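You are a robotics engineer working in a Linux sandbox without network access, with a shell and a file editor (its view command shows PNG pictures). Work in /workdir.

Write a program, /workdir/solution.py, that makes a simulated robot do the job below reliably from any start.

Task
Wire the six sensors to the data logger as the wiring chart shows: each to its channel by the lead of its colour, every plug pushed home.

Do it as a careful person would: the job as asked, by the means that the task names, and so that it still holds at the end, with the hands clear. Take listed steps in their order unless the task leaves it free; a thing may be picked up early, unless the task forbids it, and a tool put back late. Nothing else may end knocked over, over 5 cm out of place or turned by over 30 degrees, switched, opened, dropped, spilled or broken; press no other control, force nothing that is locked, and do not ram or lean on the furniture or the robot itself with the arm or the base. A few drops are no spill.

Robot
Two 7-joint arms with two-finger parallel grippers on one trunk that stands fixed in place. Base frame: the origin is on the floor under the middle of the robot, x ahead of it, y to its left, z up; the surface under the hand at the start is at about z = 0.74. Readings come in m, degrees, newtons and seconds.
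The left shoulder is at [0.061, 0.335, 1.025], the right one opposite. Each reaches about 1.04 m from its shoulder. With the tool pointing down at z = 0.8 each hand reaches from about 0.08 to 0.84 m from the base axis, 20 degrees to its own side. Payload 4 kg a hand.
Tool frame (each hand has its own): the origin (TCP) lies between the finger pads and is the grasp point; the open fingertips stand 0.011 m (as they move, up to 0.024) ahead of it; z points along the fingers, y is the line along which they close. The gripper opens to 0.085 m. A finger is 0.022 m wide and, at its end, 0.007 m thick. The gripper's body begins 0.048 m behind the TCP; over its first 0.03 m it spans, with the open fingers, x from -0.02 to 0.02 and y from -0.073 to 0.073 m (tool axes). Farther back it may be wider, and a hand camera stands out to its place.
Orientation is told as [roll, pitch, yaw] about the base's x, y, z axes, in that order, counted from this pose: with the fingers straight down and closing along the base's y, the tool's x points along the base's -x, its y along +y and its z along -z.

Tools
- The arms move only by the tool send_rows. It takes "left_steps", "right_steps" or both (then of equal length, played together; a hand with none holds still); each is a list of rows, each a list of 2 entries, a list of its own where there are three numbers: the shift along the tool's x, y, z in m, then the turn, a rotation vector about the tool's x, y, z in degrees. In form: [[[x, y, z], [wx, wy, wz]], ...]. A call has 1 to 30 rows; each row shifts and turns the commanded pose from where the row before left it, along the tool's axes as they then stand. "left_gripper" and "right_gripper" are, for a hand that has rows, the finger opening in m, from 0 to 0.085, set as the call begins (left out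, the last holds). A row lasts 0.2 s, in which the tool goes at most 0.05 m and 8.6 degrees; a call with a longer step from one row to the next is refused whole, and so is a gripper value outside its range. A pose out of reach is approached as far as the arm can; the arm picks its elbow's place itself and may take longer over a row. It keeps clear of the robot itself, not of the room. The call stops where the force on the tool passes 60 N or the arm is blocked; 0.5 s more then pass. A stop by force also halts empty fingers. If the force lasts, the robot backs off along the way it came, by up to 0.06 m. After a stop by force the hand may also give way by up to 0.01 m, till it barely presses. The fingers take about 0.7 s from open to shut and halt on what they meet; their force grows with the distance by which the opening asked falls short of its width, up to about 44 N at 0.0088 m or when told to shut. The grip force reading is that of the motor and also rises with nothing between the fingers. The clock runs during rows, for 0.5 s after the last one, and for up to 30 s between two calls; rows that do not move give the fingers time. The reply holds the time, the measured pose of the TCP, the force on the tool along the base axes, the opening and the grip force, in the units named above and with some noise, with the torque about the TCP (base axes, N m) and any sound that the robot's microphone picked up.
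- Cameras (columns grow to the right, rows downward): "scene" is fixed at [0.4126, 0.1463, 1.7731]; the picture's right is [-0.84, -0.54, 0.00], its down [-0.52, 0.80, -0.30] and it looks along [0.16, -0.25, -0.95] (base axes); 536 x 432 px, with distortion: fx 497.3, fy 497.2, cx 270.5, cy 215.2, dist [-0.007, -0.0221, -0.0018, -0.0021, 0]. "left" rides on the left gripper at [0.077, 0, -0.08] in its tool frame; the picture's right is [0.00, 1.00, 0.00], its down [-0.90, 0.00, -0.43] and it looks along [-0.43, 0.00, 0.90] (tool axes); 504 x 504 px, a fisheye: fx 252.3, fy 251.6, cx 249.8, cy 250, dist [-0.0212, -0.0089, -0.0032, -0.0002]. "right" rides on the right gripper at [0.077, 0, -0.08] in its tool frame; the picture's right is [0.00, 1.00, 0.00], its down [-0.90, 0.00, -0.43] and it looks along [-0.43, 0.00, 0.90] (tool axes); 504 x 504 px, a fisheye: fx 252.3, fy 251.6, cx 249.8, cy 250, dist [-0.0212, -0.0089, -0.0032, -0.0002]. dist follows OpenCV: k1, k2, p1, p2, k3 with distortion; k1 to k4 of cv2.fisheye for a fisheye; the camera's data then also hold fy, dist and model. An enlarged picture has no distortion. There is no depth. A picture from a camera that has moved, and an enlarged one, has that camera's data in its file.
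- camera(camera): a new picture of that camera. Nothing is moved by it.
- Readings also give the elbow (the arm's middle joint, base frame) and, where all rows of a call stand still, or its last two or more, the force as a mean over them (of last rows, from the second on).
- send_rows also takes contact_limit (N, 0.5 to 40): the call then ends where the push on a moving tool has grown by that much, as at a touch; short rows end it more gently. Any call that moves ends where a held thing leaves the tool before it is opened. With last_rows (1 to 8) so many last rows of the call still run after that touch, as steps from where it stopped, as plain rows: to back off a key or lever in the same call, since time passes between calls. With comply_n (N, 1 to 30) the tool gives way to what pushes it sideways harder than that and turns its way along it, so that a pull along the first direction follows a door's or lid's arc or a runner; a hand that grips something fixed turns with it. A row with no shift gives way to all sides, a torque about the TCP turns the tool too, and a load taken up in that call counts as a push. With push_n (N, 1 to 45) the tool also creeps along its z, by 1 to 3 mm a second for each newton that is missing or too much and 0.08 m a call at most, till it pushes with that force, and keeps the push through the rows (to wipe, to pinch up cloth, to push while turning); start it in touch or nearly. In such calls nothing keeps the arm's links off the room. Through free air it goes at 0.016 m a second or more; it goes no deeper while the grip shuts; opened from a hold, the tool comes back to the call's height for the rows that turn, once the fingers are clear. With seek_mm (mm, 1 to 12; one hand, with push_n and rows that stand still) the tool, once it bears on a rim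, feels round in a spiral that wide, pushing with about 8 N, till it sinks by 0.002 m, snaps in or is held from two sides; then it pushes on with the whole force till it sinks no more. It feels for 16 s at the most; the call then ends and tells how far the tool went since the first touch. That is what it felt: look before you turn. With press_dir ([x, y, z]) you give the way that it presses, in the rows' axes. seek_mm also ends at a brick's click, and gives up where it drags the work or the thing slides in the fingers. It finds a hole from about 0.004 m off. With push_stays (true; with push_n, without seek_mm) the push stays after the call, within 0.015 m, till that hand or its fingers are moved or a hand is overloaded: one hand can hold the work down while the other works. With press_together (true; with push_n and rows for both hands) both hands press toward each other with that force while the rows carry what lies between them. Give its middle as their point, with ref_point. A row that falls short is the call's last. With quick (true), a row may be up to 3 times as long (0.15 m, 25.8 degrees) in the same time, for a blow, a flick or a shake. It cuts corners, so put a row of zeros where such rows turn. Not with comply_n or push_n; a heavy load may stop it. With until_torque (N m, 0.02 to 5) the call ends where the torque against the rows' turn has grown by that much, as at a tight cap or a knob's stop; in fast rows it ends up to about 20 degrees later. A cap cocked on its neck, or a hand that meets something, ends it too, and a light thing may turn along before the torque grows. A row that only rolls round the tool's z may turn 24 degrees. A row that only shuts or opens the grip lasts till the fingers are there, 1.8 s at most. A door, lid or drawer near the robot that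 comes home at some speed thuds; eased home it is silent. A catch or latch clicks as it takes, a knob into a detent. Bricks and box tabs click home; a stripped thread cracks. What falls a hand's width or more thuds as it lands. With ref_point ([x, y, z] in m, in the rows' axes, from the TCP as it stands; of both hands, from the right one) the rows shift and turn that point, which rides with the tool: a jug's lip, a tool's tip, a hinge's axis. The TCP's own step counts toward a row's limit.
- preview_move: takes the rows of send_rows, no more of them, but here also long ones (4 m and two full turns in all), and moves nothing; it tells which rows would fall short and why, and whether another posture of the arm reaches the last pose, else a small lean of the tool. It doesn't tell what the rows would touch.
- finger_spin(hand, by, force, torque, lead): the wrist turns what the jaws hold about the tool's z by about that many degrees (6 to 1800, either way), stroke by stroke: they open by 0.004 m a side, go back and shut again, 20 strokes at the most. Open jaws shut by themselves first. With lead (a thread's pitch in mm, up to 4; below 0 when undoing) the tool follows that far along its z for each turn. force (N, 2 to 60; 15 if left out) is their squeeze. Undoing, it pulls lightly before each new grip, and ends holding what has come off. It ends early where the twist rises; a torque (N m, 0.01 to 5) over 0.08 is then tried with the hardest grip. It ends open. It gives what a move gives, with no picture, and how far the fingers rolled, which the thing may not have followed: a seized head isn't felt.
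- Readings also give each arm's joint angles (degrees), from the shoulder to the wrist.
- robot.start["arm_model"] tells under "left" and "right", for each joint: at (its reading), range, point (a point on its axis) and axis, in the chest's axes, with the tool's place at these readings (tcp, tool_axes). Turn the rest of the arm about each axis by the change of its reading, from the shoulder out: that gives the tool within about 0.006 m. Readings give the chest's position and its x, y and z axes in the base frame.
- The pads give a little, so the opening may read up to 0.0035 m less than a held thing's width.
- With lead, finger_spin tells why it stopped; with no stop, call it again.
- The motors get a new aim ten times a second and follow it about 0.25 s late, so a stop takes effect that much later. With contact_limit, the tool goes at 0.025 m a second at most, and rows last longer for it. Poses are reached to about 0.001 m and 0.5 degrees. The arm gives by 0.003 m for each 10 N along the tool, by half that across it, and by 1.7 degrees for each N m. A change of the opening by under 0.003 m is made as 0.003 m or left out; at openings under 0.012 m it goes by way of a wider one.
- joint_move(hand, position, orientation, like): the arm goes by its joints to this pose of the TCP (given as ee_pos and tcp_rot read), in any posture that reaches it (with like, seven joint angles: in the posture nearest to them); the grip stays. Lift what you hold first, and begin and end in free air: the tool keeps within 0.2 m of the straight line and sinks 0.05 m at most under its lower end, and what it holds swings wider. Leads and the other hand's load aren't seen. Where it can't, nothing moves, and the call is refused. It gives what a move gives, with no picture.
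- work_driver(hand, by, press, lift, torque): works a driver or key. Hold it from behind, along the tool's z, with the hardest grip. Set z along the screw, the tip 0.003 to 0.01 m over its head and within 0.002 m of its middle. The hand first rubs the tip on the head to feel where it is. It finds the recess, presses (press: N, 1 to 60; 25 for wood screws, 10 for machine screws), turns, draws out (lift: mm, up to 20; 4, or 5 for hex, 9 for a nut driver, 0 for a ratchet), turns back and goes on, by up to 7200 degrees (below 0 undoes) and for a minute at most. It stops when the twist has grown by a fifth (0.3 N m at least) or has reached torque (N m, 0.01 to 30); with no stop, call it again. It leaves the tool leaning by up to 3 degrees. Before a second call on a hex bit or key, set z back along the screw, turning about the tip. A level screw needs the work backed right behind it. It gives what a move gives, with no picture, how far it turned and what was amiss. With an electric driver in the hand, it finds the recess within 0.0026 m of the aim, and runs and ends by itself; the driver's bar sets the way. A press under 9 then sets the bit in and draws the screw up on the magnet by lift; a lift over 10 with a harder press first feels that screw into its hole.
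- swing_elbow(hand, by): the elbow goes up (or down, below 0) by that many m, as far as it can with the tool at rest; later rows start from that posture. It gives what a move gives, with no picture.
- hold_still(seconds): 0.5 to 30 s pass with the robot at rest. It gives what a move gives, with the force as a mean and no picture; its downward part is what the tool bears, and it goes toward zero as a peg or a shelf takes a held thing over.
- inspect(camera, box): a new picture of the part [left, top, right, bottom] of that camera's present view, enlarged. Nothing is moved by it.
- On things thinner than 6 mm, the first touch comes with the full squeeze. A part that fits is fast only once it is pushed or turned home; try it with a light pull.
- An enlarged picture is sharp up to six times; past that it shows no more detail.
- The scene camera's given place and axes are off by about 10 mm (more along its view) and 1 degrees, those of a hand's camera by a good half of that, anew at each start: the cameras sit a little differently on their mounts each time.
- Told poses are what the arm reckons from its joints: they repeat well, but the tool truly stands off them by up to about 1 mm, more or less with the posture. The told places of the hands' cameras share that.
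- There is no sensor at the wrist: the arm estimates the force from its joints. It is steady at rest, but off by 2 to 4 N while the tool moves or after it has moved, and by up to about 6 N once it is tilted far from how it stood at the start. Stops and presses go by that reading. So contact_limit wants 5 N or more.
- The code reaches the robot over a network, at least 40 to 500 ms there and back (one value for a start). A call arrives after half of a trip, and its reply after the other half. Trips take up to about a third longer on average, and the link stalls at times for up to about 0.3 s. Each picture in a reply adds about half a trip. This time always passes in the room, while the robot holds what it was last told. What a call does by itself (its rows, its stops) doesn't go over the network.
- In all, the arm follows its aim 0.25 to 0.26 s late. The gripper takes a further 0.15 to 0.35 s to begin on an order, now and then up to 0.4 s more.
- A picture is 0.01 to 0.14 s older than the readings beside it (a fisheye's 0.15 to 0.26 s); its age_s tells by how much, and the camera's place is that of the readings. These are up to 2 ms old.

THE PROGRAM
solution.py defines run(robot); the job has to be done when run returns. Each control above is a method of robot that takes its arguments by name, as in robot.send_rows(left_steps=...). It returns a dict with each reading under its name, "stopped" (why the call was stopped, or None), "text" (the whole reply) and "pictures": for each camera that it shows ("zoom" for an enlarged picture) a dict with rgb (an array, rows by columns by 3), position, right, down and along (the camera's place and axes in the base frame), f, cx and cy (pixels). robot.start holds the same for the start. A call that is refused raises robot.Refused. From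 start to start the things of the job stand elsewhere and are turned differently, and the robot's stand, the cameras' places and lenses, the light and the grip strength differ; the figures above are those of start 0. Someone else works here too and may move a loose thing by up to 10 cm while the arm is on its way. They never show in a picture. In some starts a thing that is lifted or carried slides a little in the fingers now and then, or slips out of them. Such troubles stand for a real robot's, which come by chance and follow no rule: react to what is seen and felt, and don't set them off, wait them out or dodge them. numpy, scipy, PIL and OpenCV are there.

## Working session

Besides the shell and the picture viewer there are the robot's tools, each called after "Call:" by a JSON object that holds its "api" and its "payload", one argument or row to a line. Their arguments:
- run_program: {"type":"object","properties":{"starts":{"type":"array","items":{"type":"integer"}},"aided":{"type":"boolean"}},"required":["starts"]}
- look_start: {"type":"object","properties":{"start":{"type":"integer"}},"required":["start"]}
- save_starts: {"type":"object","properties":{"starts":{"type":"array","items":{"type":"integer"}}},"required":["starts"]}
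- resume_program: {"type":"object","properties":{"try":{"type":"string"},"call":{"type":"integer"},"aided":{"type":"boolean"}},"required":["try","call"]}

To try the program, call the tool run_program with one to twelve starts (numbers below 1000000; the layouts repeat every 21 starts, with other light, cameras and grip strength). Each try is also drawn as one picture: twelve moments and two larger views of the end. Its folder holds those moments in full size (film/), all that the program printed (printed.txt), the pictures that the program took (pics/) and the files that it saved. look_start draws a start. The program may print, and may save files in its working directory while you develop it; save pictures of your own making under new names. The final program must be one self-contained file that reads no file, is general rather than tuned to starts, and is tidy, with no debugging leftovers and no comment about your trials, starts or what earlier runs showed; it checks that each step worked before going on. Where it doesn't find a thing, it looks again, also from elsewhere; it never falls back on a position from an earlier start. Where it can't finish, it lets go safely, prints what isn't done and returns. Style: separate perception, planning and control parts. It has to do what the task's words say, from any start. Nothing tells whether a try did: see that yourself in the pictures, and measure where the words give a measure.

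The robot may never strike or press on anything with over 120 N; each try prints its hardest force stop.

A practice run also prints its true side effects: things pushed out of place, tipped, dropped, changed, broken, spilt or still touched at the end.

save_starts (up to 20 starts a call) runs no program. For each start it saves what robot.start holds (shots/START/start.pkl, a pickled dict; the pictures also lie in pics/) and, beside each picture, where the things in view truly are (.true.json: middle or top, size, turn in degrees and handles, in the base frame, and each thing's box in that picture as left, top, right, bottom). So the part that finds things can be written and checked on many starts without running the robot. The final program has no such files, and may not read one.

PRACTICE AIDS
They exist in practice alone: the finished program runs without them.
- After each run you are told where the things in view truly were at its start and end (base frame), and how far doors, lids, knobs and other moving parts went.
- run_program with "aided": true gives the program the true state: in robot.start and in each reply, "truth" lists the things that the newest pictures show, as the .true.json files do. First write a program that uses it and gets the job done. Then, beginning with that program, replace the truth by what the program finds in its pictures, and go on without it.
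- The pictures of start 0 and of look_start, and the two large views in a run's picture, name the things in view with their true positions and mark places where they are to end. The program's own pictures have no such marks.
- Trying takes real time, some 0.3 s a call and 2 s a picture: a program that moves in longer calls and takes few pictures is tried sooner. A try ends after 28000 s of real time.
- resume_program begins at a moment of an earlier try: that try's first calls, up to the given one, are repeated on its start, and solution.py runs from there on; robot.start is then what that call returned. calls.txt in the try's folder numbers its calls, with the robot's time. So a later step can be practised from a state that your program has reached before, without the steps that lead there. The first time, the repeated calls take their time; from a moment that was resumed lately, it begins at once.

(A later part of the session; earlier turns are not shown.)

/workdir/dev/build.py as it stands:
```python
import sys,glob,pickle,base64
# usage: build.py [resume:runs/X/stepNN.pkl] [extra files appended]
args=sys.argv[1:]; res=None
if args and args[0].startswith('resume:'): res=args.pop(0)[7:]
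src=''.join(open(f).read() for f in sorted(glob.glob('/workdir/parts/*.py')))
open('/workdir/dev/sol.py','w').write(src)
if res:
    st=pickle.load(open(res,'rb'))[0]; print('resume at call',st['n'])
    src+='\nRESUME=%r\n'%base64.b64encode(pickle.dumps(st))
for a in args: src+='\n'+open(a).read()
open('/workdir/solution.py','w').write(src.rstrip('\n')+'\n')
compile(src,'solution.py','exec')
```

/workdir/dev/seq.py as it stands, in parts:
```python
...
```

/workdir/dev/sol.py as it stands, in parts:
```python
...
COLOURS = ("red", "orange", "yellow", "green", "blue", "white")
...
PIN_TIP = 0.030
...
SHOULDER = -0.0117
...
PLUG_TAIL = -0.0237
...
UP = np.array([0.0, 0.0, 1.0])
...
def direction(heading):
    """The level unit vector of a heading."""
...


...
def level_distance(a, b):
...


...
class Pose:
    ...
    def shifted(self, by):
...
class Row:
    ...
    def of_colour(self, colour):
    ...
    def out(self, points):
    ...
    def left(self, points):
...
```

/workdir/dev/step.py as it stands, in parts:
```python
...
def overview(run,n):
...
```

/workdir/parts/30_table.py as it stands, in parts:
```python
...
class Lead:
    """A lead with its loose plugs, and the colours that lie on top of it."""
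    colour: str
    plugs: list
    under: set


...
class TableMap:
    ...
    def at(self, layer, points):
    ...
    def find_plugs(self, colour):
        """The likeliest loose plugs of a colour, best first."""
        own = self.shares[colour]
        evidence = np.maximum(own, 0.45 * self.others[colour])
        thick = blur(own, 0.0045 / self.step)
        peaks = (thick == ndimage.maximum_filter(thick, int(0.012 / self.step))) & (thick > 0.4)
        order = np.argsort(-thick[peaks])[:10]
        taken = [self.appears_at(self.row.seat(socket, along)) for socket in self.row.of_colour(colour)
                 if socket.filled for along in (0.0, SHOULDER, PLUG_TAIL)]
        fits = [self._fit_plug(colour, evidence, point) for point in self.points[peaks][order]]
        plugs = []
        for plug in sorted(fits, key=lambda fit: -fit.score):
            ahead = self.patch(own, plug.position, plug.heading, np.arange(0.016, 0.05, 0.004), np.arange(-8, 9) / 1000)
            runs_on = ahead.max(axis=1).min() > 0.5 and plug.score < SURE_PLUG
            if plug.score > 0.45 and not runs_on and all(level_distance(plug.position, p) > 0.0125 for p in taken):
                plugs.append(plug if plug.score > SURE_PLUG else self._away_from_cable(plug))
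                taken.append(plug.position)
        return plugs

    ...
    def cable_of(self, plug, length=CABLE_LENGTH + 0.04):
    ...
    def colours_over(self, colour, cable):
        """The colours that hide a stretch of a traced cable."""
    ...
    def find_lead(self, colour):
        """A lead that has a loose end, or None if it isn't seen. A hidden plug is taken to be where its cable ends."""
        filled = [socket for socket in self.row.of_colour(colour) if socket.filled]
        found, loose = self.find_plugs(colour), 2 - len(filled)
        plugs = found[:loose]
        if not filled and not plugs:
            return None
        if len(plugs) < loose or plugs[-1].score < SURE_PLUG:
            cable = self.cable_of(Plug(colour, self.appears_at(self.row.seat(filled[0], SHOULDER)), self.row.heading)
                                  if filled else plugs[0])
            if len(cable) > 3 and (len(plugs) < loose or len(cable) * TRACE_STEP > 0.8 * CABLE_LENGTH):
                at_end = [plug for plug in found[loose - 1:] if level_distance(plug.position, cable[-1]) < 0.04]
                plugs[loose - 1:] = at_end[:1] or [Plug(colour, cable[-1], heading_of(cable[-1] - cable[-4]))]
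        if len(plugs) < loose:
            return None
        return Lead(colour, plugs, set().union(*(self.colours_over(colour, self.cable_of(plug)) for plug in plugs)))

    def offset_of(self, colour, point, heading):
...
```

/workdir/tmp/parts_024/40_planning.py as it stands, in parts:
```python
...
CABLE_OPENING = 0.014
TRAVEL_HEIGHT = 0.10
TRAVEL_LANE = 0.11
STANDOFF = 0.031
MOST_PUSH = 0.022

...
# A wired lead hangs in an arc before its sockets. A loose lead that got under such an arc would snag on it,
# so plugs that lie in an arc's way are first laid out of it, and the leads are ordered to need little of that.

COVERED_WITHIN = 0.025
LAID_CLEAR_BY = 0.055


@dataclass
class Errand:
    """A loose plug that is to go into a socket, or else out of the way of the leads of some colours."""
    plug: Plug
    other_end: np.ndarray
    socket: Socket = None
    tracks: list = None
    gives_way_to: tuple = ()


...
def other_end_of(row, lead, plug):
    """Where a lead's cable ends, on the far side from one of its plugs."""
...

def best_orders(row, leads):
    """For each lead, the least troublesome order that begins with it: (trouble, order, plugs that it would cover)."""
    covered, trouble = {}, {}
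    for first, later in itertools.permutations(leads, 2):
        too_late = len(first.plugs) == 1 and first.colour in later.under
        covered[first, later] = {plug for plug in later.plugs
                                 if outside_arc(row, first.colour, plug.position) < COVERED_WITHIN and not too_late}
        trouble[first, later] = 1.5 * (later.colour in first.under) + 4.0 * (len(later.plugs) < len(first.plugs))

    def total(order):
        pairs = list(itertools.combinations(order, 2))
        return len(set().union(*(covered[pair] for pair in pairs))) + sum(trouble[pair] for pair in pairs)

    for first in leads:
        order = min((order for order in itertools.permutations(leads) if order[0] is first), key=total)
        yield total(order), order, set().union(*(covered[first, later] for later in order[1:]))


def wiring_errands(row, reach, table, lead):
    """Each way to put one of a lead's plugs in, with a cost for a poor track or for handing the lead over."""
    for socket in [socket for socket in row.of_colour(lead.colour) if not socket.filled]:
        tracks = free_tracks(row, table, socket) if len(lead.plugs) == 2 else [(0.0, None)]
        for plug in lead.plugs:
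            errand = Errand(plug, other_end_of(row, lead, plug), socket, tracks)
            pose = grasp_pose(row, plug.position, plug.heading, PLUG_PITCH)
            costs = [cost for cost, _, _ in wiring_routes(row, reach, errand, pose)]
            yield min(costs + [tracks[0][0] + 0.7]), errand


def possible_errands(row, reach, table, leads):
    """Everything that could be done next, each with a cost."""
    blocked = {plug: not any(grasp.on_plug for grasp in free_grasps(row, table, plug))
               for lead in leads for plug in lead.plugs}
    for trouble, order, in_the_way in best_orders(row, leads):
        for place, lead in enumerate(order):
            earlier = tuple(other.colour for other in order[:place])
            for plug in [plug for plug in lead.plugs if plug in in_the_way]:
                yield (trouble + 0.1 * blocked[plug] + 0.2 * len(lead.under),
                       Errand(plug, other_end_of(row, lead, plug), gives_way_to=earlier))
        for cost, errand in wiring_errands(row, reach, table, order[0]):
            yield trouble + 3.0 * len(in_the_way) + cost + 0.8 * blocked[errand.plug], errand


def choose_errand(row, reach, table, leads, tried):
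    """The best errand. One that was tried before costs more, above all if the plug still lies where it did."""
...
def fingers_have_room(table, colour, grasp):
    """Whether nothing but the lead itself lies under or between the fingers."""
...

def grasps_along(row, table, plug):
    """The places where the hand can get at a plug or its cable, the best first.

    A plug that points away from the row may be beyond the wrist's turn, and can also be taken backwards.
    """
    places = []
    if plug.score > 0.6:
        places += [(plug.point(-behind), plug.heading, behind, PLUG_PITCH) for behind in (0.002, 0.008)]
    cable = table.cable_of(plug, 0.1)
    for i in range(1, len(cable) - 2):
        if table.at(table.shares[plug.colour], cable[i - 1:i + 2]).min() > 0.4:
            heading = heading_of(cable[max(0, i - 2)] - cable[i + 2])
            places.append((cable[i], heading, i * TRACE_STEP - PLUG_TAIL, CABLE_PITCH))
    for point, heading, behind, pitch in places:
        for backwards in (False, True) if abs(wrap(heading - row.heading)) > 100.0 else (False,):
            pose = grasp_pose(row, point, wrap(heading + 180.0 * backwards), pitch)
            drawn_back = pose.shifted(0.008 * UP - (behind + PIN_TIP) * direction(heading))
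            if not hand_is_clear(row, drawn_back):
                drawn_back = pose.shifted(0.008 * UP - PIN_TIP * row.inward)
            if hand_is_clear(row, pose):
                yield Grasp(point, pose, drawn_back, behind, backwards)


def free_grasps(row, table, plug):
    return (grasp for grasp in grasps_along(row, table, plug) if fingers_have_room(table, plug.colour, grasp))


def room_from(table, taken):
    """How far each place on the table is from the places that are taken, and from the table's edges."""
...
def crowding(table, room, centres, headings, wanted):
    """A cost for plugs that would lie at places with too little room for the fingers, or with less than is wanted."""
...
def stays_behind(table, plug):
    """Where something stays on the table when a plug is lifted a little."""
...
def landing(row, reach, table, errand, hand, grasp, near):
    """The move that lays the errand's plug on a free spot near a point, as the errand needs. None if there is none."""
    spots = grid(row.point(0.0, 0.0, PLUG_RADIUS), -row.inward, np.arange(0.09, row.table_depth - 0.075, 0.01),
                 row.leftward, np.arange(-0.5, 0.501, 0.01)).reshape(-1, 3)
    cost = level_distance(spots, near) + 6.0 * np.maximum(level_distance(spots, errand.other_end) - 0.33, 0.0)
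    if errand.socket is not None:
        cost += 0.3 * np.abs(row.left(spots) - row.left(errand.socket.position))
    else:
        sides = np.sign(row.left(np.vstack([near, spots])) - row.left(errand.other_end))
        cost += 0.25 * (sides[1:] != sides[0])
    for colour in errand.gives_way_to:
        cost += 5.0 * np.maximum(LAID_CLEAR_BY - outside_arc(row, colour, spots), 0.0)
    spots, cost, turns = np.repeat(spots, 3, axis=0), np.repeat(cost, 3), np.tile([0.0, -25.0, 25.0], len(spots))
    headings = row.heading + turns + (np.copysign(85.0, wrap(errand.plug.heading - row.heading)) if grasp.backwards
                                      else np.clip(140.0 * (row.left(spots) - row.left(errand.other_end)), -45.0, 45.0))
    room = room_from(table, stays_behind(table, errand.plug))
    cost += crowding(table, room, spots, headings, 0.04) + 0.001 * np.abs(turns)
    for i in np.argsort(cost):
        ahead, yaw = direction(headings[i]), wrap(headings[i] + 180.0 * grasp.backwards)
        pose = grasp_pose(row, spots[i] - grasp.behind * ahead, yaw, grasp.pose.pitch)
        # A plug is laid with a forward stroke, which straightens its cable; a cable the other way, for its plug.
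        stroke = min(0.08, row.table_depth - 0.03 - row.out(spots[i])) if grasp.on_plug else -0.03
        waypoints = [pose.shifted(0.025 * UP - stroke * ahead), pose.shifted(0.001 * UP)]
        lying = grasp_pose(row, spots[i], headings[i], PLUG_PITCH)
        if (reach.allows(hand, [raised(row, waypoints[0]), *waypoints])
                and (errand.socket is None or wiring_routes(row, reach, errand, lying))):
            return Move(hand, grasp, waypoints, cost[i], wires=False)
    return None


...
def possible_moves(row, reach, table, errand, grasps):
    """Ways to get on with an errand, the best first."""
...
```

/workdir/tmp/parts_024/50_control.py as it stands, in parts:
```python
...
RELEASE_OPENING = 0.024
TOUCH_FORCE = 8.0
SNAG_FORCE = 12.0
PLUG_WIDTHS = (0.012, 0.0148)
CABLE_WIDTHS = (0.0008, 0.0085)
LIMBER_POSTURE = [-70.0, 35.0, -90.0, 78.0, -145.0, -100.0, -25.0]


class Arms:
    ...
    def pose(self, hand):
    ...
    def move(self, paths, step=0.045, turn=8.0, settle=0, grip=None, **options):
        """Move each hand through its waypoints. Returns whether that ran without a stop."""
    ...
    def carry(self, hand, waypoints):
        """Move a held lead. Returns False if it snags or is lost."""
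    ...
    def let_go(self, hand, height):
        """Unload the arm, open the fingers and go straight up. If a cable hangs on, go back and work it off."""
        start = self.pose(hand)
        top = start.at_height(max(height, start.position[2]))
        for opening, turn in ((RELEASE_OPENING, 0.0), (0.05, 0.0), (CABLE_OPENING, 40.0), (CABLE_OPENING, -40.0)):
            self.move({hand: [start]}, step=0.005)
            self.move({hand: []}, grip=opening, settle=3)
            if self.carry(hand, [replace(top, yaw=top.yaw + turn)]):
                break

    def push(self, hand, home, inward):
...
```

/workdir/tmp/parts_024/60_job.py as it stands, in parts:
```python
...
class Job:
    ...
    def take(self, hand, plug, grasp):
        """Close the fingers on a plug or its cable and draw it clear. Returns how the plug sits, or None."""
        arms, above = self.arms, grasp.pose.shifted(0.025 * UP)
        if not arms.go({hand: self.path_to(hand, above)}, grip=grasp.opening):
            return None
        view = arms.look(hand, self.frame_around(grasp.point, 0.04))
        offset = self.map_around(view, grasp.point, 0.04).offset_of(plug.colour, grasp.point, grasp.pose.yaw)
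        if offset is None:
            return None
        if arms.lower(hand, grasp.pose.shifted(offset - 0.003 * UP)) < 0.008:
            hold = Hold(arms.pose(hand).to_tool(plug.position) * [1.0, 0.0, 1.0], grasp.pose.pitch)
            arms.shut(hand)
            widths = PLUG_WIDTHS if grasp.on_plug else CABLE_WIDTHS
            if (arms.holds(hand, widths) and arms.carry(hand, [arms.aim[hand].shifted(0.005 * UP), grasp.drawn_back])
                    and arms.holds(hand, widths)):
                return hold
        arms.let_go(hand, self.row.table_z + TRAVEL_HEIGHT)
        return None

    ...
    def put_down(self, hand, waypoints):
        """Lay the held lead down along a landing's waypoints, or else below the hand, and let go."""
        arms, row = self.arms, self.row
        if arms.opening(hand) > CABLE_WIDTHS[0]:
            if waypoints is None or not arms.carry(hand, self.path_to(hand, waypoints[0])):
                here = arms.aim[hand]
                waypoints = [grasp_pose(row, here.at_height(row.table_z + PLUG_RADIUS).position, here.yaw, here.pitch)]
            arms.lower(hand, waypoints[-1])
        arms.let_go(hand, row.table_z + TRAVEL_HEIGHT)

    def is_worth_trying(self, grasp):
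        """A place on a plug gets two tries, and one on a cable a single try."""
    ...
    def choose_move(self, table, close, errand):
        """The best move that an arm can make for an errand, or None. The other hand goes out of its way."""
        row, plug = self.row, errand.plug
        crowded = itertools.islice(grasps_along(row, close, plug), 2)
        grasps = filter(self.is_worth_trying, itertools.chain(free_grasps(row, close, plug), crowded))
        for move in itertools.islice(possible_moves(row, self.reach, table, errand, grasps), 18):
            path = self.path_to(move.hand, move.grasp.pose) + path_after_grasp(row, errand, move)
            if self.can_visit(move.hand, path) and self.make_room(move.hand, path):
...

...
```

View /workdir/tmp/a.png

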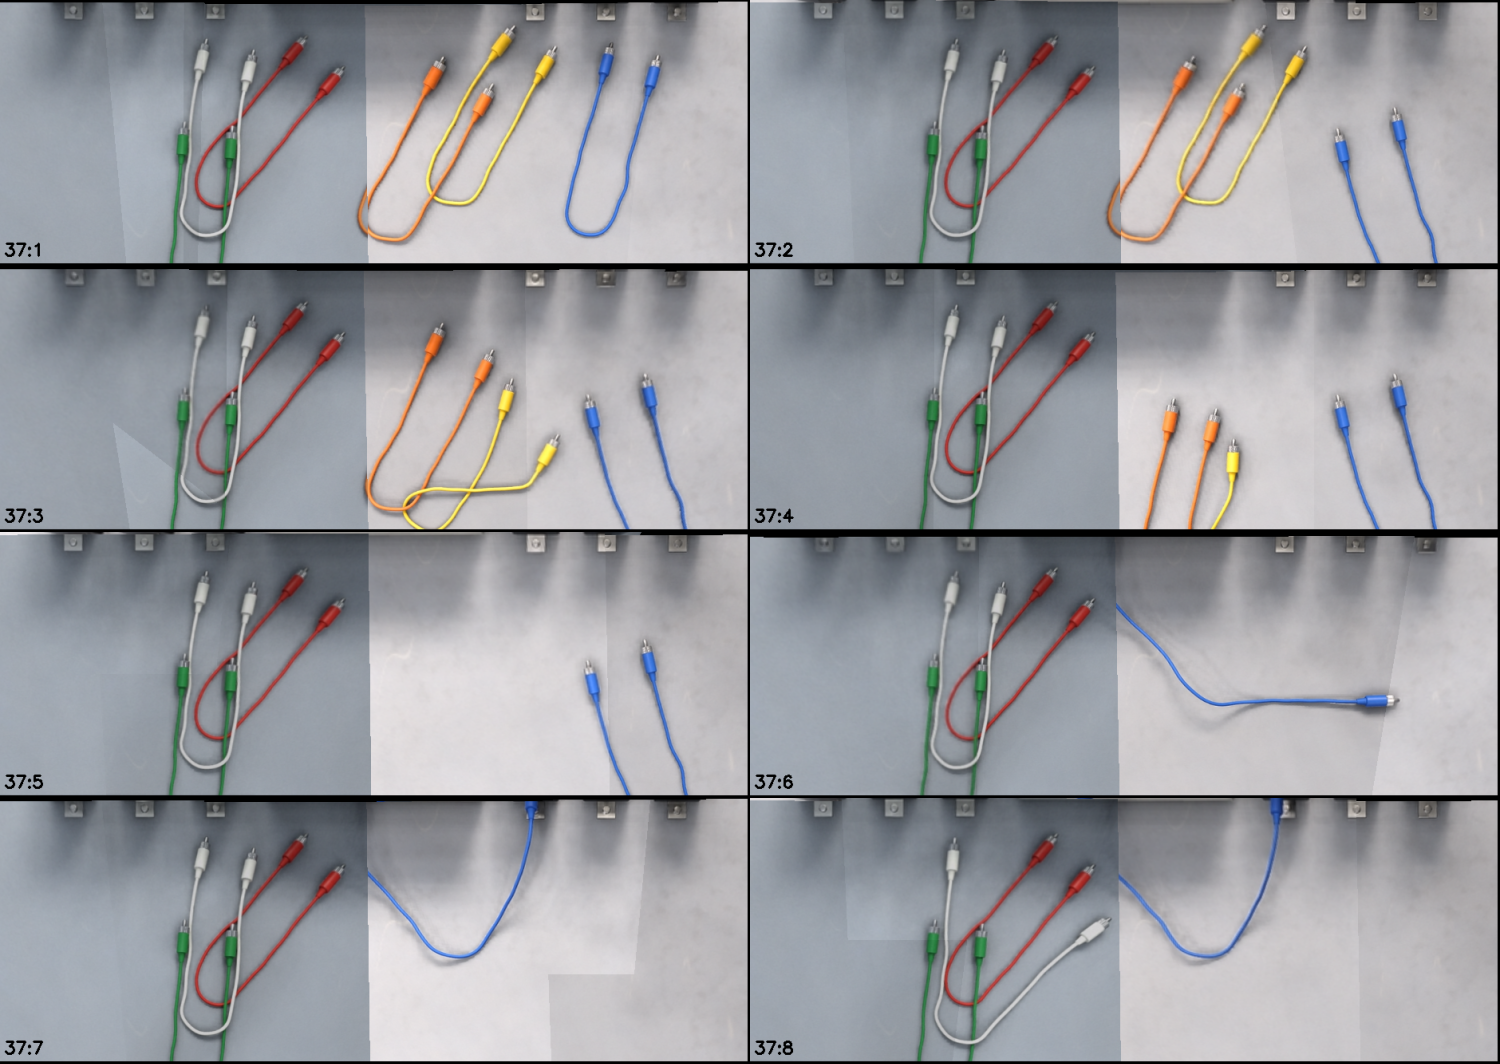

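```bash
cd /workdir && cp -r parts tmp/parts_025 && python - <<'EOF'
import re
def sub(path, old, new, count=1):
    s=open(path).read()
    assert s.count(old)>=1, (path, old)
    assert count!=1 or s.count(old)==1, (path, old, s.count(old))
    open(path,'w').write(s.replace(old,new))
T='parts/30_table.py'; P='parts/40_planning.py'; C='parts/50_control.py'; J='parts/60_job.py'
sub(T,'''    """A lead with its loose plugs, and the colours that lie on top of it."""
    colour: str
    plugs: list
    under: set
''','''    """A lead with its loose plugs, the points that it runs through, and the colours that lie on top of it."""
    colour: str
    plugs: list
    points: np.ndarray
    under: set
''')
sub(T,'''        return Lead(colour, plugs, set().union(*(self.colours_over(colour, self.cable_of(plug)) for plug in plugs)))
''','''        cables = [self.cable_of(plug) for plug in plugs]
        return Lead(colour, plugs, np.vstack(cables + [plug.position for plug in plugs]),
                    set().union(*(self.colours_over(colour, cable) for cable in cables)))
''')
sub(T,'''for along in (0.0, SHOULDER, PLUG_TAIL)]''','''for along in (0.0, SHOULDER, PLUG_TAIL, PLUG_TAIL - 0.012)]''')

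sub(P,'''# so plugs that lie in an arc's way are first laid out of it, and the leads are ordered to need little of that.

COVERED_WITHIN = 0.025
LAID_CLEAR_BY = 0.055
''','''# so plugs that lie in an arc's way are first laid out of it, and the leads are ordered to need little of that.
# A stiff cable pushes along whatever it lies against, and a loose lead with a plug over the table's edge falls,
# so each plug has only so much leeway toward the edge.

COVERED_WITHIN = 0.025
LAID_CLEAR_BY = 0.055
EDGE_MARGIN = 0.04
LEAST_LEEWAY = 0.03
''')
sub(P,'''    other_end: np.ndarray
    socket: Socket = None
''','''    other_end: np.ndarray
    leeway: float
    socket: Socket = None
''')
sub(P,'''def best_orders(row, leads):
    """For each lead, the least troublesome order that begins with it: (trouble, order, plugs that it would cover)."""
    covered, trouble = {}, {}
''','''def plug_leeways(row, leads):
    """How far each plug may be moved toward the table's edge before another plug could be pushed too near it."""
    leeways = {}
    for lead in leads:
        swept = (lead.points[:, None] - row.inward * np.arange(0.0, 0.1, 0.01)[:, None]).reshape(-1, 1, 3)
        pushed = [plug for other in leads for plug in other.plugs
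                  if len(other.plugs) == 2 and level_distance(swept, other.points).min() < 0.012]
        for plug in lead.plugs:
            farthest = max((row.out(other.position) for other in pushed if other is not plug), default=0.0)
            leeways[plug] = max(row.table_depth - EDGE_MARGIN - farthest, 0.0)
    return leeways


def best_orders(row, leads, leeways):
    """For each lead, the least troublesome order that begins with it: (trouble, order, plugs that it would cover)."""
    tangled = {lead.colour for lead in leads if lead.under}.union(*(lead.under for lead in leads))
    effort = {plug: 4.0 if leeway < LEAST_LEEWAY else 1.0 + 0.5 * (plug.colour in tangled)
              for plug, leeway in leeways.items()}
    covered, trouble = {}, {}
''')
sub(P,'''        return len(set().union(*(covered[pair] for pair in pairs))) + sum(trouble[pair] for pair in pairs)
''','''        return (sum(effort[plug] for plug in set().union(*(covered[pair] for pair in pairs)))
                + sum(trouble[pair] for pair in pairs))
''')
sub(P,'''def wiring_errands(row, reach, table, lead):''','''def wiring_errands(row, reach, table, lead, leeways):''')
sub(P,'''            errand = Errand(plug, other_end_of(row, lead, plug), socket, tracks)''','''            errand = Errand(plug, other_end_of(row, lead, plug), leeways[plug], socket, tracks)''')
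sub(P,'''    blocked = {plug: not any(grasp.on_plug for grasp in free_grasps(row, table, plug))
               for lead in leads for plug in lead.plugs}
    for trouble, order, in_the_way in best_orders(row, leads):
''','''    leeways = plug_leeways(row, leads)
    blocked = {plug: not any(grasp.on_plug for grasp in free_grasps(row, table, plug, leeway))
               for plug, leeway in leeways.items()}
    for trouble, order, covered in best_orders(row, leads, leeways):
        in_the_way = [plug for plug in covered if leeways[plug] >= LEAST_LEEWAY]
''')
sub(P,'''Errand(plug, other_end_of(row, lead, plug), gives_way_to=earlier))''','''Errand(plug, other_end_of(row, lead, plug), leeways[plug], gives_way_to=earlier))''')
sub(P,'''wiring_errands(row, reach, table, order[0]):''','''wiring_errands(row, reach, table, order[0], leeways):''')
sub(P,'''def grasps_along(row, table, plug):''','''def grasps_along(row, table, plug, leeway):''')
sub(P,'''            drawn_back = pose.shifted(0.008 * UP - (behind + PIN_TIP) * direction(heading))
''','''            drawn_back = pose.shifted(0.008 * UP - np.clip(leeway, PIN_TIP, behind + PIN_TIP) * direction(heading))
''')
sub(P,'''def free_grasps(row, table, plug):
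    return (grasp for grasp in grasps_along(row, table, plug) if fingers_have_room(table, plug.colour, grasp))
''','''def free_grasps(row, table, plug, leeway):
    return (grasp for grasp in grasps_along(row, table, plug, leeway) if fingers_have_room(table, plug.colour, grasp))
''')
sub(P,'''np.arange(0.09, row.table_depth - 0.075, 0.01),''','''np.arange(0.09, row.table_depth - 0.085, 0.01),''')
sub(P,'''    cost = level_distance(spots, near) + 6.0 * np.maximum(level_distance(spots, errand.other_end) - 0.33, 0.0)
    if errand.socket is not None:
        cost += 0.3 * np.abs(row.left(spots) - row.left(errand.socket.position))
    else:
        sides = np.sign(row.left(np.vstack([near, spots])) - row.left(errand.other_end))
        cost += 0.25 * (sides[1:] != sides[0])
''','''    room = room_from(table, stays_behind(table, errand.plug))
    farthest = min(row.out(errand.plug.position) + errand.leeway, row.table_depth - 0.03)
    cost = (level_distance(spots, near) + 6.0 * np.maximum(level_distance(spots, errand.other_end) - 0.33, 0.0)
            + 20.0 * np.maximum(row.out(spots) - farthest, 0.0))
    if errand.socket is not None:
        cost += 0.3 * np.abs(row.left(spots) - row.left(errand.socket.position))
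    else:
        ways = np.linspace(near, spots, 60)
        cost += 0.15 * ((table.at(room, ways) < 0.003) & (level_distance(ways, near) > 0.02)).any(axis=0)
''')
sub(P,'''    room = room_from(table, stays_behind(table, errand.plug))
    cost += crowding(''','''    cost += crowding(''')
sub(P,'''        stroke = min(0.08, row.table_depth - 0.03 - row.out(spots[i])) if grasp.on_plug else -0.03
''','''        stroke = np.clip(farthest - row.out(spots[i]), 0.0, 0.08) if grasp.on_plug else -0.03
''')

sub(C,'''SNAG_FORCE = 12.0
''','''SNAG_FORCE = 12.0
# Ways to get the fingers off a lead, tried in turn: (opening, turn on the way up, most force).
RELEASES = [(RELEASE_OPENING, 0.0, SNAG_FORCE), (0.05, 0.0, SNAG_FORCE), (CABLE_OPENING, 40.0, SNAG_FORCE),
            (CABLE_OPENING, -40.0, SNAG_FORCE), (RELEASE_OPENING, 0.0, 35.0)]
''')
sub(C,'''        for opening, turn in ((RELEASE_OPENING, 0.0), (0.05, 0.0), (CABLE_OPENING, 40.0), (CABLE_OPENING, -40.0)):
            self.move({hand: [start]}, step=0.005)
            self.move({hand: []}, grip=opening, settle=3)
            if self.carry(hand, [replace(top, yaw=top.yaw + turn)]):
                break
''','''        for opening, turn, force in RELEASES:
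            self.move({hand: [start]}, step=0.005)
            self.move({hand: []}, grip=opening, settle=3)
            if self.move({hand: [replace(top, yaw=top.yaw + turn)]}, step=0.02, settle=2, contact_limit=force):
                break
        self.aim[hand] = self.pose(hand)
''')
sub(J,'''        arms.let_go(hand, self.row.table_z + TRAVEL_HEIGHT)
        return None''','''        arms.let_go(hand, self.row.table_z + ABOVE_ARCS)
        return None''')
sub(J,'''        arms.let_go(hand, row.table_z + TRAVEL_HEIGHT)

''','''        arms.let_go(hand, row.table_z + ABOVE_ARCS)

''')
sub(J,'''        crowded = itertools.islice(grasps_along(row, close, plug), 2)
        grasps = filter(self.is_worth_trying, itertools.chain(free_grasps(row, close, plug), crowded))
''','''        crowded = itertools.islice(grasps_along(row, close, plug, errand.leeway), 2)
        grasps = filter(self.is_worth_trying, itertools.chain(free_grasps(row, close, plug, errand.leeway), crowded))
''')
sub(P,'''TRAVEL_LANE = 0.11
''','''TRAVEL_LANE = 0.11
ABOVE_ARCS = 0.28
''')
EOF
python dev/build.py dev/wrap.py && awk 'length>120{print FILENAME": "FNR}' parts/*.py
cat > dev/t9.py <<'EOF'
from step import *
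import time
for a in sys.argv[1:]:
    run,ns=a.split(':')
    for n in ns.split(','):
        m,row,reach,views,st=overview(run,int(n))
        L=[l for l in map(m.find_lead,[c for c in COLOURS if not all(s.filled for s in row.of_colour(c))]) if l]
        t=time.time(); lw=plug_leeways(row,L)
        print(run,n,[(l.colour[0],''.join(c[0] for c in l.under)) for l in L if l.under],[('%.1f'%tr,''.join(l.colour[0] for l in o)) for tr,o,w in sorted(best_orders(row,L,lw),key=lambda x:x[0])][:3],' '.join('%s%.0f+%.0f'%(p.colour[0],100*row.out(p.position),100*v) for p,v in lw.items()))
        e=choose_errand(row,reach,m,L,[]); t1=time.time()
        mv=next(possible_moves(row,reach,m,e,free_grasps(row,m,e.plug,e.leeway)),None)
        print('  ',e.plug.colour,'%.3f %.3f'%(row.out(e.plug.position),row.left(e.plug.position)),e.socket and e.socket.kind,''.join(c[0] for c in e.gives_way_to),mv and (mv.hand,'wires' if mv.wires else ' '.join('(%.2f %.2f y%.0f)'%(row.out(p.position),row.left(p.position),p.yaw) for p in mv.waypoints[-6:])),round(t1-t,1),round(time.time()-t1,1))
EOF
cd dev && python t9.py 024_start37:1,2,3 024_start40:6,7 023_start36:3,4 023_start23:4,5 2>&1 | cut -c1-220
```

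```text
024_start37 1 [('r', 'ow'), ('g', 'w')] [('4.0', 'obwrgy'), ('5.0', 'bowrgy'), ('5.5', 'worgyb')] r10+11 r7+11 o13+20 o10+16 y6+16 y8+16 g19+11 g18+11 b8+20 b10+21 w9+11 w7+11
   blue 0.081 -0.289 None o ('right', '(0.27 -0.28 y10) (0.20 -0.27 y10)') 2.2 0.1
024_start37 2 [('r', 'wg')] [('3.5', 'obwrgy'), ('5.5', 'bowrgy'), ('5.5', 'wrogyb')] r10+11 r7+11 o13+20 o10+16 y6+16 y8+16 g19+11 g18+11 b19+13 b16+10 w9+11 w7+11
   yellow 0.056 -0.157 None obwrg ('right', '(0.21 -0.36 y-28) (0.14 -0.40 y-28)') 1.8 0.2
024_start37 3 [('r', 'w'), ('o', 'y')] [('3.0', 'obwrgy'), ('3.0', 'wrgyob'), ('4.5', 'rgyobw')] r10+11 r7+11 o10+6 o13+6 y17+6 y24+12 g19+11 g18+11 b19+13 b16+10 w7+11 w9+11
   yellow 0.169 -0.163 None wrg ('right', '(0.23 -0.14 y-16) (0.23 -0.14 y-16)') 1.5 0.2
024_start40 6 [('r', 'w')] [('1.0', 'bwryg'), ('1.0', 'wrygb'), ('4.5', 'rygbw')] r14+4 r11+4 y25+9 y20+4 g15+16 g13+14 b19+9 b20+10 w15+15 w14+14
   yellow 0.198 -0.139 None bwr ('right', '(0.25 -0.24 y-13) (0.25 -0.24 y-13)') 1.0 0.2
024_start40 7 [('r', 'w')] [('1.0', 'wrygb'), ('2.0', 'bwryg'), ('4.5', 'rygbw')] r14+15 r11+15 y19+10 y19+10 g13+14 g15+16 b19+9 b20+10 w15+15 w14+15
   yellow 0.191 -0.152 None wr ('right', '(0.30 -0.11 y-16) (0.25 -0.13 y-16)') 0.9 0.2
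Traceback (most recent call last):
  File "/workdir/dev/t9.py", line 6, in <module>
    m,row,reach,views,st=overview(run,int(n))
                         ~~~~~~~~^^^^^^^^^^^^
  File "/workdir/dev/step.py", line 10, in overview
    st,row,reach,views,V=load_step(run,n)
                         ~~~~~~~~~^^^^^^^
  File "/workdir/dev/step.py", line 4, in load_step
    st,V=pickle.load(open(f'/workdir/runs/{run}/step{n:02d}.pkl','rb'))
                     ~~~~^^^^^^^^^^^^^^^^^^^^^^^^^^^^^^^^^^^^^^^^^^^^^
FileNotFoundError: [Errno 2] No such file or directory: '/workdir/runs/023_start36/step03.pkl'
```

```bash
cd /workdir && python - <<'EOF'
def sub(path, old, new, count=1):
    s=open(path).read()
    assert s.count(old)==1, (path, old, s.count(old))
    open(path,'w').write(s.replace(old,new))
P='parts/40_planning.py'
sub(P,'''        ways = np.linspace(near, spots, 60)
        cost += 0.15 * ((table.at(room, ways) < 0.003) & (level_distance(ways, near) > 0.02)).any(axis=0)
''','''        sides = np.sign(row.left(np.vstack([near, spots])) - row.left(errand.other_end))
        ways = np.linspace(near, spots, 60)
        crosses = ((table.at(room, ways) < 0.003) & (level_distance(ways, near) > 0.02)).any(axis=0)
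        cost += 0.25 * (sides[1:] != sides[0]) + 0.15 * crosses
''')
EOF
python dev/build.py dev/wrap.py; ls runs | grep -E '^02[2-5]' | tr '\n' ' '; cd dev; python t9.py 024_start37:1,2,3 024_start40:6,7 022_start36:3,4 023_start23:4,5 2>&1 | cut -c1-220
```

```text
022_start21 022_start22 022_start27 022_start36 023_start23 023_start25 023_start26 023_start28 023_start29 023_start30 023_start32 023_start34 024_start24 024_start31 024_start33 024_start35 024_start37 024_start38 024_start39 024_start40 025_start25 025_start36 025_start37 025_start40 024_start37 1 [('r', 'wo'), ('g', 'w')] [('4.0', 'obwrgy'), ('5.0', 'bowrgy'), ('5.5', 'worgyb')] r10+11 r7+11 o13+20 o10+16 y6+16 y8+16 g19+11 g18+11 b8+20 b10+21 w9+11 w7+11
   blue 0.081 -0.289 None o ('right', '(0.27 -0.28 y10) (0.20 -0.27 y10)') 2.1 0.1
024_start37 2 [('r', 'gw')] [('3.5', 'obwrgy'), ('5.5', 'bowrgy'), ('5.5', 'wrogyb')] r10+11 r7+11 o13+20 o10+16 y6+16 y8+16 g19+11 g18+11 b19+13 b16+10 w9+11 w7+11
   yellow 0.056 -0.157 None obwrg ('right', '(0.22 0.03 y35) (0.19 0.05 y35)') 1.8 0.2
024_start37 3 [('r', 'w'), ('o', 'y')] [('3.0', 'obwrgy'), ('3.0', 'wrgyob'), ('4.5', 'rgyobw')] r10+11 r7+11 o10+6 o13+6 y17+6 y24+12 g19+11 g18+11 b19+13 b16+10 w7+11 w9+11
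   yellow 0.169 -0.163 None wrg ('right', '(0.23 -0.14 y-16) (0.23 -0.14 y-16)') 1.5 0.2
024_start40 6 [('r', 'w')] [('1.0', 'bwryg'), ('1.0', 'wrygb'), ('4.5', 'rygbw')] r14+4 r11+4 y25+9 y20+4 g15+16 g13+14 b19+9 b20+10 w15+15 w14+14
   yellow 0.198 -0.139 None bwr ('right', '(0.23 -0.05 y44) (0.19 -0.01 y44)') 1.0 0.2
024_start40 7 [('r', 'w')] [('1.0', 'wrygb'), ('2.0', 'bwryg'), ('4.5', 'rygbw')] r14+15 r11+15 y19+10 y19+10 g13+14 g15+16 b19+9 b20+10 w15+15 w14+15
   yellow 0.191 -0.152 None wr ('right', '(0.30 -0.11 y-16) (0.25 -0.13 y-16)') 0.8 0.2
022_start36 3 [] [('3.0', 'ryogbw'), ('3.0', 'owrygb'), ('3.0', 'yrogbw')] r12+15 r10+15 o12+12 o14+12 y14+12 y17+15 g20+10 g19+10 b10+16 b13+19 w8+10 w8+10
   white 0.079 0.160 None ryogb ('left', '(0.18 0.06 y-22) (0.18 0.06 y-22)') 1.5 0.2
022_start36 4 [] [('2.0', 'ryogbw'), ('2.0', 'yrogbw'), ('3.0', 'orygbw')] r12+4 r10+4 o14+12 o12+12 y14+12 y17+15 g20+4 g19+4 b10+16 b13+19 w25+10 w11+4
   white 0.113 0.207 None ryogb ('left', '(0.16 0.38 y42) (0.14 0.39 y42)') 1.2 0.2
023_start23 4 [('g', 'w')] [('5.0', 'oybwgr'), ('9.0', 'yobwgr'), ('9.0', 'boywgr')] r7+23 r6+22 o14+2 y27+4 y22+2 g16+13 g16+13 b25+2 b20+2 w6+13 w6+13
   orange 0.139 -0.384 sensor  ('right', 'wires') 1.2 0.0
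023_start23 5 [('g', 'w')] [('5.0', 'ybwgr'), ('5.0', 'bywgr'), ('5.5', 'wrgyb')] r7+23 r6+22 y22+2 y27+4 g16+13 g16+13 b25+2 b20+2 w7+13 w7+13
   white 0.065 0.180 None yb ('left', '(0.19 0.22 y-4) (0.11 0.21 y-4)') 1.1 0.2
```

```bash
cd /workdir && python - <<'EOF'
def sub(path, old, new, count=1):
    s=open(path).read()
    assert s.count(old)==1, (path, old, s.count(old))
    open(path,'w').write(s.replace(old,new))
P='parts/40_planning.py'
sub(P,'''        ways = np.linspace(near, spots, 60)
        crosses = ((table.at(room, ways) < 0.003) & (level_distance(ways, near) > 0.02)).any(axis=0)
        cost += 0.25 * (sides[1:] != sides[0]) + 0.15 * crosses
''','''        cost += 0.25 * (sides[1:] != sides[0])
''')
sub(P,'''    room = room_from(table, stays_behind(table, errand.plug))
    farthest =''','''    farthest =''')
sub(P,'''    cost += crowding(''','''    room = room_from(table, stays_behind(table, errand.plug))
    cost += crowding(''')
EOF
python dev/build.py dev/wrap.py; cd dev; python t9.py 024_start37:2,3 024_start40:1,2,3,4,5,6 022_start36:1,2 023_start23:1,2,3 2>&1 | cut -c1-220; cd ..; python dev/brief.py 024_start40 022_start36 023_start23 | cut -c1-110 | grep -E '^(##|[1-7] )'
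```

```text
024_start37 2 [('r', 'gw')] [('3.5', 'obwrgy'), ('5.5', 'bowrgy'), ('5.5', 'wrogyb')] r10+11 r7+11 o13+20 o10+16 y6+16 y8+16 g19+11 g18+11 b19+13 b16+10 w9+11 w7+11
   yellow 0.056 -0.157 None obwrg ('right', '(0.22 0.03 y35) (0.19 0.05 y35)') 1.8 0.2
024_start37 3 [('r', 'w'), ('o', 'y')] [('3.0', 'obwrgy'), ('3.0', 'wrgyob'), ('4.5', 'rgyobw')] r10+11 r7+11 o10+6 o13+6 y17+6 y24+12 g19+11 g18+11 b19+13 b16+10 w7+11 w9+11
   yellow 0.169 -0.163 None wrg ('right', '(0.22 0.00 y33) (0.19 0.03 y33)') 1.5 0.2
024_start40 1 [('r', 'w'), ('o', 'y'), ('y', 'o')] [('5.5', 'obwryg'), ('7.0', 'ryogbw'), ('7.0', 'yobwrg')] r14+15 r11+15 o8+18 o8+18 y11+19 y10+18 g13+14 g15+16 b15+14 b15+14 w14+15 w15+15
   blue 0.154 -0.275 None o ('right', '(0.29 -0.30 y6) (0.21 -0.29 y6)') 1.5 0.1
024_start40 2 [('r', 'w'), ('y', 'o')] [('3.0', 'obwryg'), ('4.5', 'wroygb'), ('6.0', 'ryogbw')] r14+14 r11+14 o8+18 o8+18 y11+19 y10+18 g15+16 g13+14 b19+9 b20+10 w14+14 w15+15
   yellow 0.110 -0.232 None obwr ('right', '(0.21 -0.35 y-31) (0.15 -0.39 y-31)') 1.4 0.2
024_start40 3 [('r', 'w')] [('1.0', 'obwryg'), ('2.0', 'wroygb'), ('3.0', 'bowryg')] r14+14 r11+14 o8+5 o8+5 y10+5 y24+19 g15+16 g13+14 b20+10 b19+9 w15+15 w14+14
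   yellow 0.103 -0.174 None obwr ('right', '(0.16 -0.38 y-21) (0.15 -0.39 y-21)') 1.2 0.2
024_start40 4 [('r', 'w'), ('y', 'o')] [('0.0', 'obwryg'), ('1.5', 'wroygb'), ('3.0', 'bowryg')] r14+14 r11+14 o10+4 o9+4 y24+4 y25+5 g13+14 g15+16 b19+9 b20+10 w14+14 w15+15
   orange 0.097 -0.039 channel  ('right', 'wires') 1.2 0.0
024_start40 5 [('r', 'w')] [('1.0', 'obwryg'), ('5.0', 'bowryg'), ('5.0', 'worygb')] r11+4 r14+4 o14+4 y25+9 y20+4 g13+14 g15+16 b19+9 b20+10 w14+14 w15+15
   orange 0.145 -0.390 sensor  ('right', 'wires') 1.1 0.0
024_start40 6 [('r', 'w')] [('1.0', 'bwryg'), ('1.0', 'wrygb'), ('4.5', 'rygbw')] r14+4 r11+4 y25+9 y20+4 g15+16 g13+14 b19+9 b20+10 w15+15 w14+14
   yellow 0.198 -0.139 None bwr ('right', '(0.23 -0.05 y44) (0.19 -0.01 y44)') 0.9 0.1
022_start36 1 [('w', 'g')] [('6.0', 'yogrbw'), ('6.0', 'gryobw'), ('6.5', 'obwygr')] r12+15 r10+15 o14+13 o12+13 y14+13 y17+15 g9+21 g8+20 b10+16 b13+19 w7+20 w8+20
   red 0.117 0.018 None g ('right', '(0.27 0.06 y-4) (0.20 0.05 y-4)') 1.7 0.1
022_start36 2 [('w', 'g')] [('5.5', 'ryogbw'), ('5.5', 'yrogbw'), ('6.0', 'owrygb')] r10+15 r12+15 o14+12 o12+12 y14+12 y17+15 g9+13 g16+21 b11+16 b13+19 w7+13 w8+13
   green 0.086 0.264 None ryo ('left', '(0.22 0.27 y-12) (0.20 0.26 y-12)') 1.8 0.2
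023_start23 1 [('g', 'w'), ('b', 'y')] [('7.0', 'ybowgr'), ('7.5', 'owrgyb'), ('8.0', 'rybowg')] r7+23 r6+22 o6+24 o6+23 y10+17 y12+17 g16+13 g16+13 b13+17 b11+17 w6+13 w6+13
   white 0.064 0.180 None ybo ('left', '(0.19 0.22 y-4) (0.11 0.21 y-4)') 2.1 0.2
023_start23 2 [('y', 'b'), ('g', 'w')] [('4.5', 'owrgby'), ('5.5', 'bowgry'), ('5.5', 'wrogby')] r6+22 r7+23 o6+23 o6+23 y14+12 y17+15 g16+13 g16+13 b14+12 b11+12 w7+13 w6+13
   blue 0.111 -0.294 None owrg ('right', '(0.23 -0.28 y-19) (0.18 -0.30 y-19)') 1.8 0.1
023_start23 3 [('g', 'w'), ('b', 'y')] [('5.0', 'oybwgr'), ('5.0', 'yobwgr'), ('6.0', 'roybwg')] r7+23 r6+22 o6+23 o6+24 y22+2 y27+4 g16+13 g16+13 b20+2 b25+2 w6+13 w6+13
   white 0.064 0.180 None yob ('left', '(0.18 0.21 y-6) (0.10 0.20 y-6)') 1.6 0.2
## 024_start40
1 ............ B(502,-256 h0 s.90)>park o {R<w O<y Y<o} r b2 ok lay(449 -271 y6) 
2 ............ Y(545,-213 h-14 s.89)>park obwr {R<w Y<o} r b2 ok lay(399 -219 y-10) 
3 ............ Y(552,-155 h-16 s.87)>park obwr {R<w} r b2 ok lay(399 -151 y10) 
4 ............ O(558,-19 h10 s.91)>c {R<w Y<o} r b2 ok IN 
5 .......O.... O(511,-371 h-82 s.90)>s {R<w} r b2 ok IN 
6 .......O...O Y(458,-120 h-90 s.89)>park bwr {R<w} r b2 ok lay(461 5 y44) 
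7 .......O...O Y(465,-133 h-44 s.87)>park wr {R<w} r b2 ok lay(409 -109 y-16) 
## 022_start36
1 ............ G(610,190 h24 s.88)>park ryo {W<g} l b2 ok lay(538 228 y15) 
2 ............ G(618,134 h18 s.90)>park ryo {W<g} l b2 ok lay(508 131 y-12) 
3 ............ W(626,30 h-2 s.95)>park ryogb l b2 ok lay(449 -48 y-19) 
4 ............ W(591,77 h3 s.89)>park ryogb l b2 ok lay(468 87 y18) 
5 ............ Y(564,-276 h-27 s.90)>c {R<w} r b2 ok IN 
6 ...Y........ Y(487,290 h73 s.91)>s {R<w} l b2 ok IN 
7 ..YY........ B(600,-428 h-24 s.93)>park owrg {R<w} r b2 ok lay(449 -371 y15) 
## 023_start23
1 ............ Y(557,-246 h22 s.89)>park owrg {G<w B<y} r b2 ok lay(490 -406 y-30) 
2 ............ B(545,-324 h8 s.87)>park owrg {Y<b G<w} r b2 ok lay(399 -182 y27) 
3 ............ O(599,-62 h-1 s.91)>c {G<w B<y} r b2 ok IN 
4 .......O.... O(517,-414 h-80 s.91)>s {G<w} r b2 ok IN 
5 .......O...O Y(438,-223 h20 s.88)>park wrg {G<w} l b2 ok lay(399 -260 y6) 
6 .......O...O W(591,150 h-2 s.89)>c {G<w} r b2 ok IN 
7 .......OW..O W(435,-480 h-93 s.95)>s r b2 ok IN 
```

```bash
cd /workdir/dev && time python t12.py 024_start37 024_start40 024_start33 023_start29 2>&1 | cut -c1-230
```

```text
024_start37 4 yellow ([(458, -114, -4, 0.93), (375, -88, 148, 0.0)], []) same 
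024_start37 5 orange None same 
024_start37 5 yellow None same 
024_start37 6 orange None same 
024_start37 6 yellow None same 
024_start37 7 orange None same 
024_start37 7 yellow None same 
024_start37 8 orange None same 
024_start37 8 yellow None same 
024_start37 9 orange None same 
024_start37 9 yellow None same 
024_start37 10 orange None same 
024_start37 10 yellow None same 
024_start37 11 orange None same 
024_start37 11 yellow None same 
024_start37 12 orange None same 
024_start37 12 yellow None same 
024_start37 13 orange None same 
024_start37 13 yellow None same 
024_start37 14 orange None same 
024_start37 14 yellow None same 
024_start37 15 orange None same 
024_start37 15 yellow None same 
024_start37 16 orange None same 
024_start37 16 yellow None same 
024_start37 17 orange None same 
024_start37 17 yellow None same 
024_start37 18 orange None same 
024_start37 18 yellow None same 
024_start37 19 orange None same 
024_start37 19 yellow None same 
024_start37 20 orange None same 
024_start37 20 yellow None same 
024_start37 21 orange None same 
024_start37 21 yellow None same 
024_start40 8 yellow ([(415, -88, -8, 0.86), (336, 25, -129, 0.58)], []) same 
024_start40 9 yellow ([(416, -88, -9, 0.86), (336, 27, -128, 0.57)], []) same 
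024_start40 10 yellow ([(416, -88, -8, 0.87), (336, 26, -129, 0.54)], []) same 
024_start40 11 yellow ([(415, -88, -8, 0.86), (336, 25, -129, 0.58)], []) same 
024_start40 12 yellow ([(416, -88, -9, 0.86), (338, 29, 53, 0.58)], []) same 
024_start33 6 blue ([(440, -411, 25, 0.76), (412, -358, 26, 0.69)], []) same 
023_start29 12 green ([(492, 429, -7, 0.83), (483, 354, -9, 0.57)], []) same 
292 114.6318690776825
real	1m55.049s
user	1m57.166s
sys	0m2.147s
```

```bash
cd /workdir/dev && python seq.py 2 130 1070 024_start40:2,3,4,6,7,8 022_start36:3,4,5 023_start23:2,3,5
```

```text
(no output)
```

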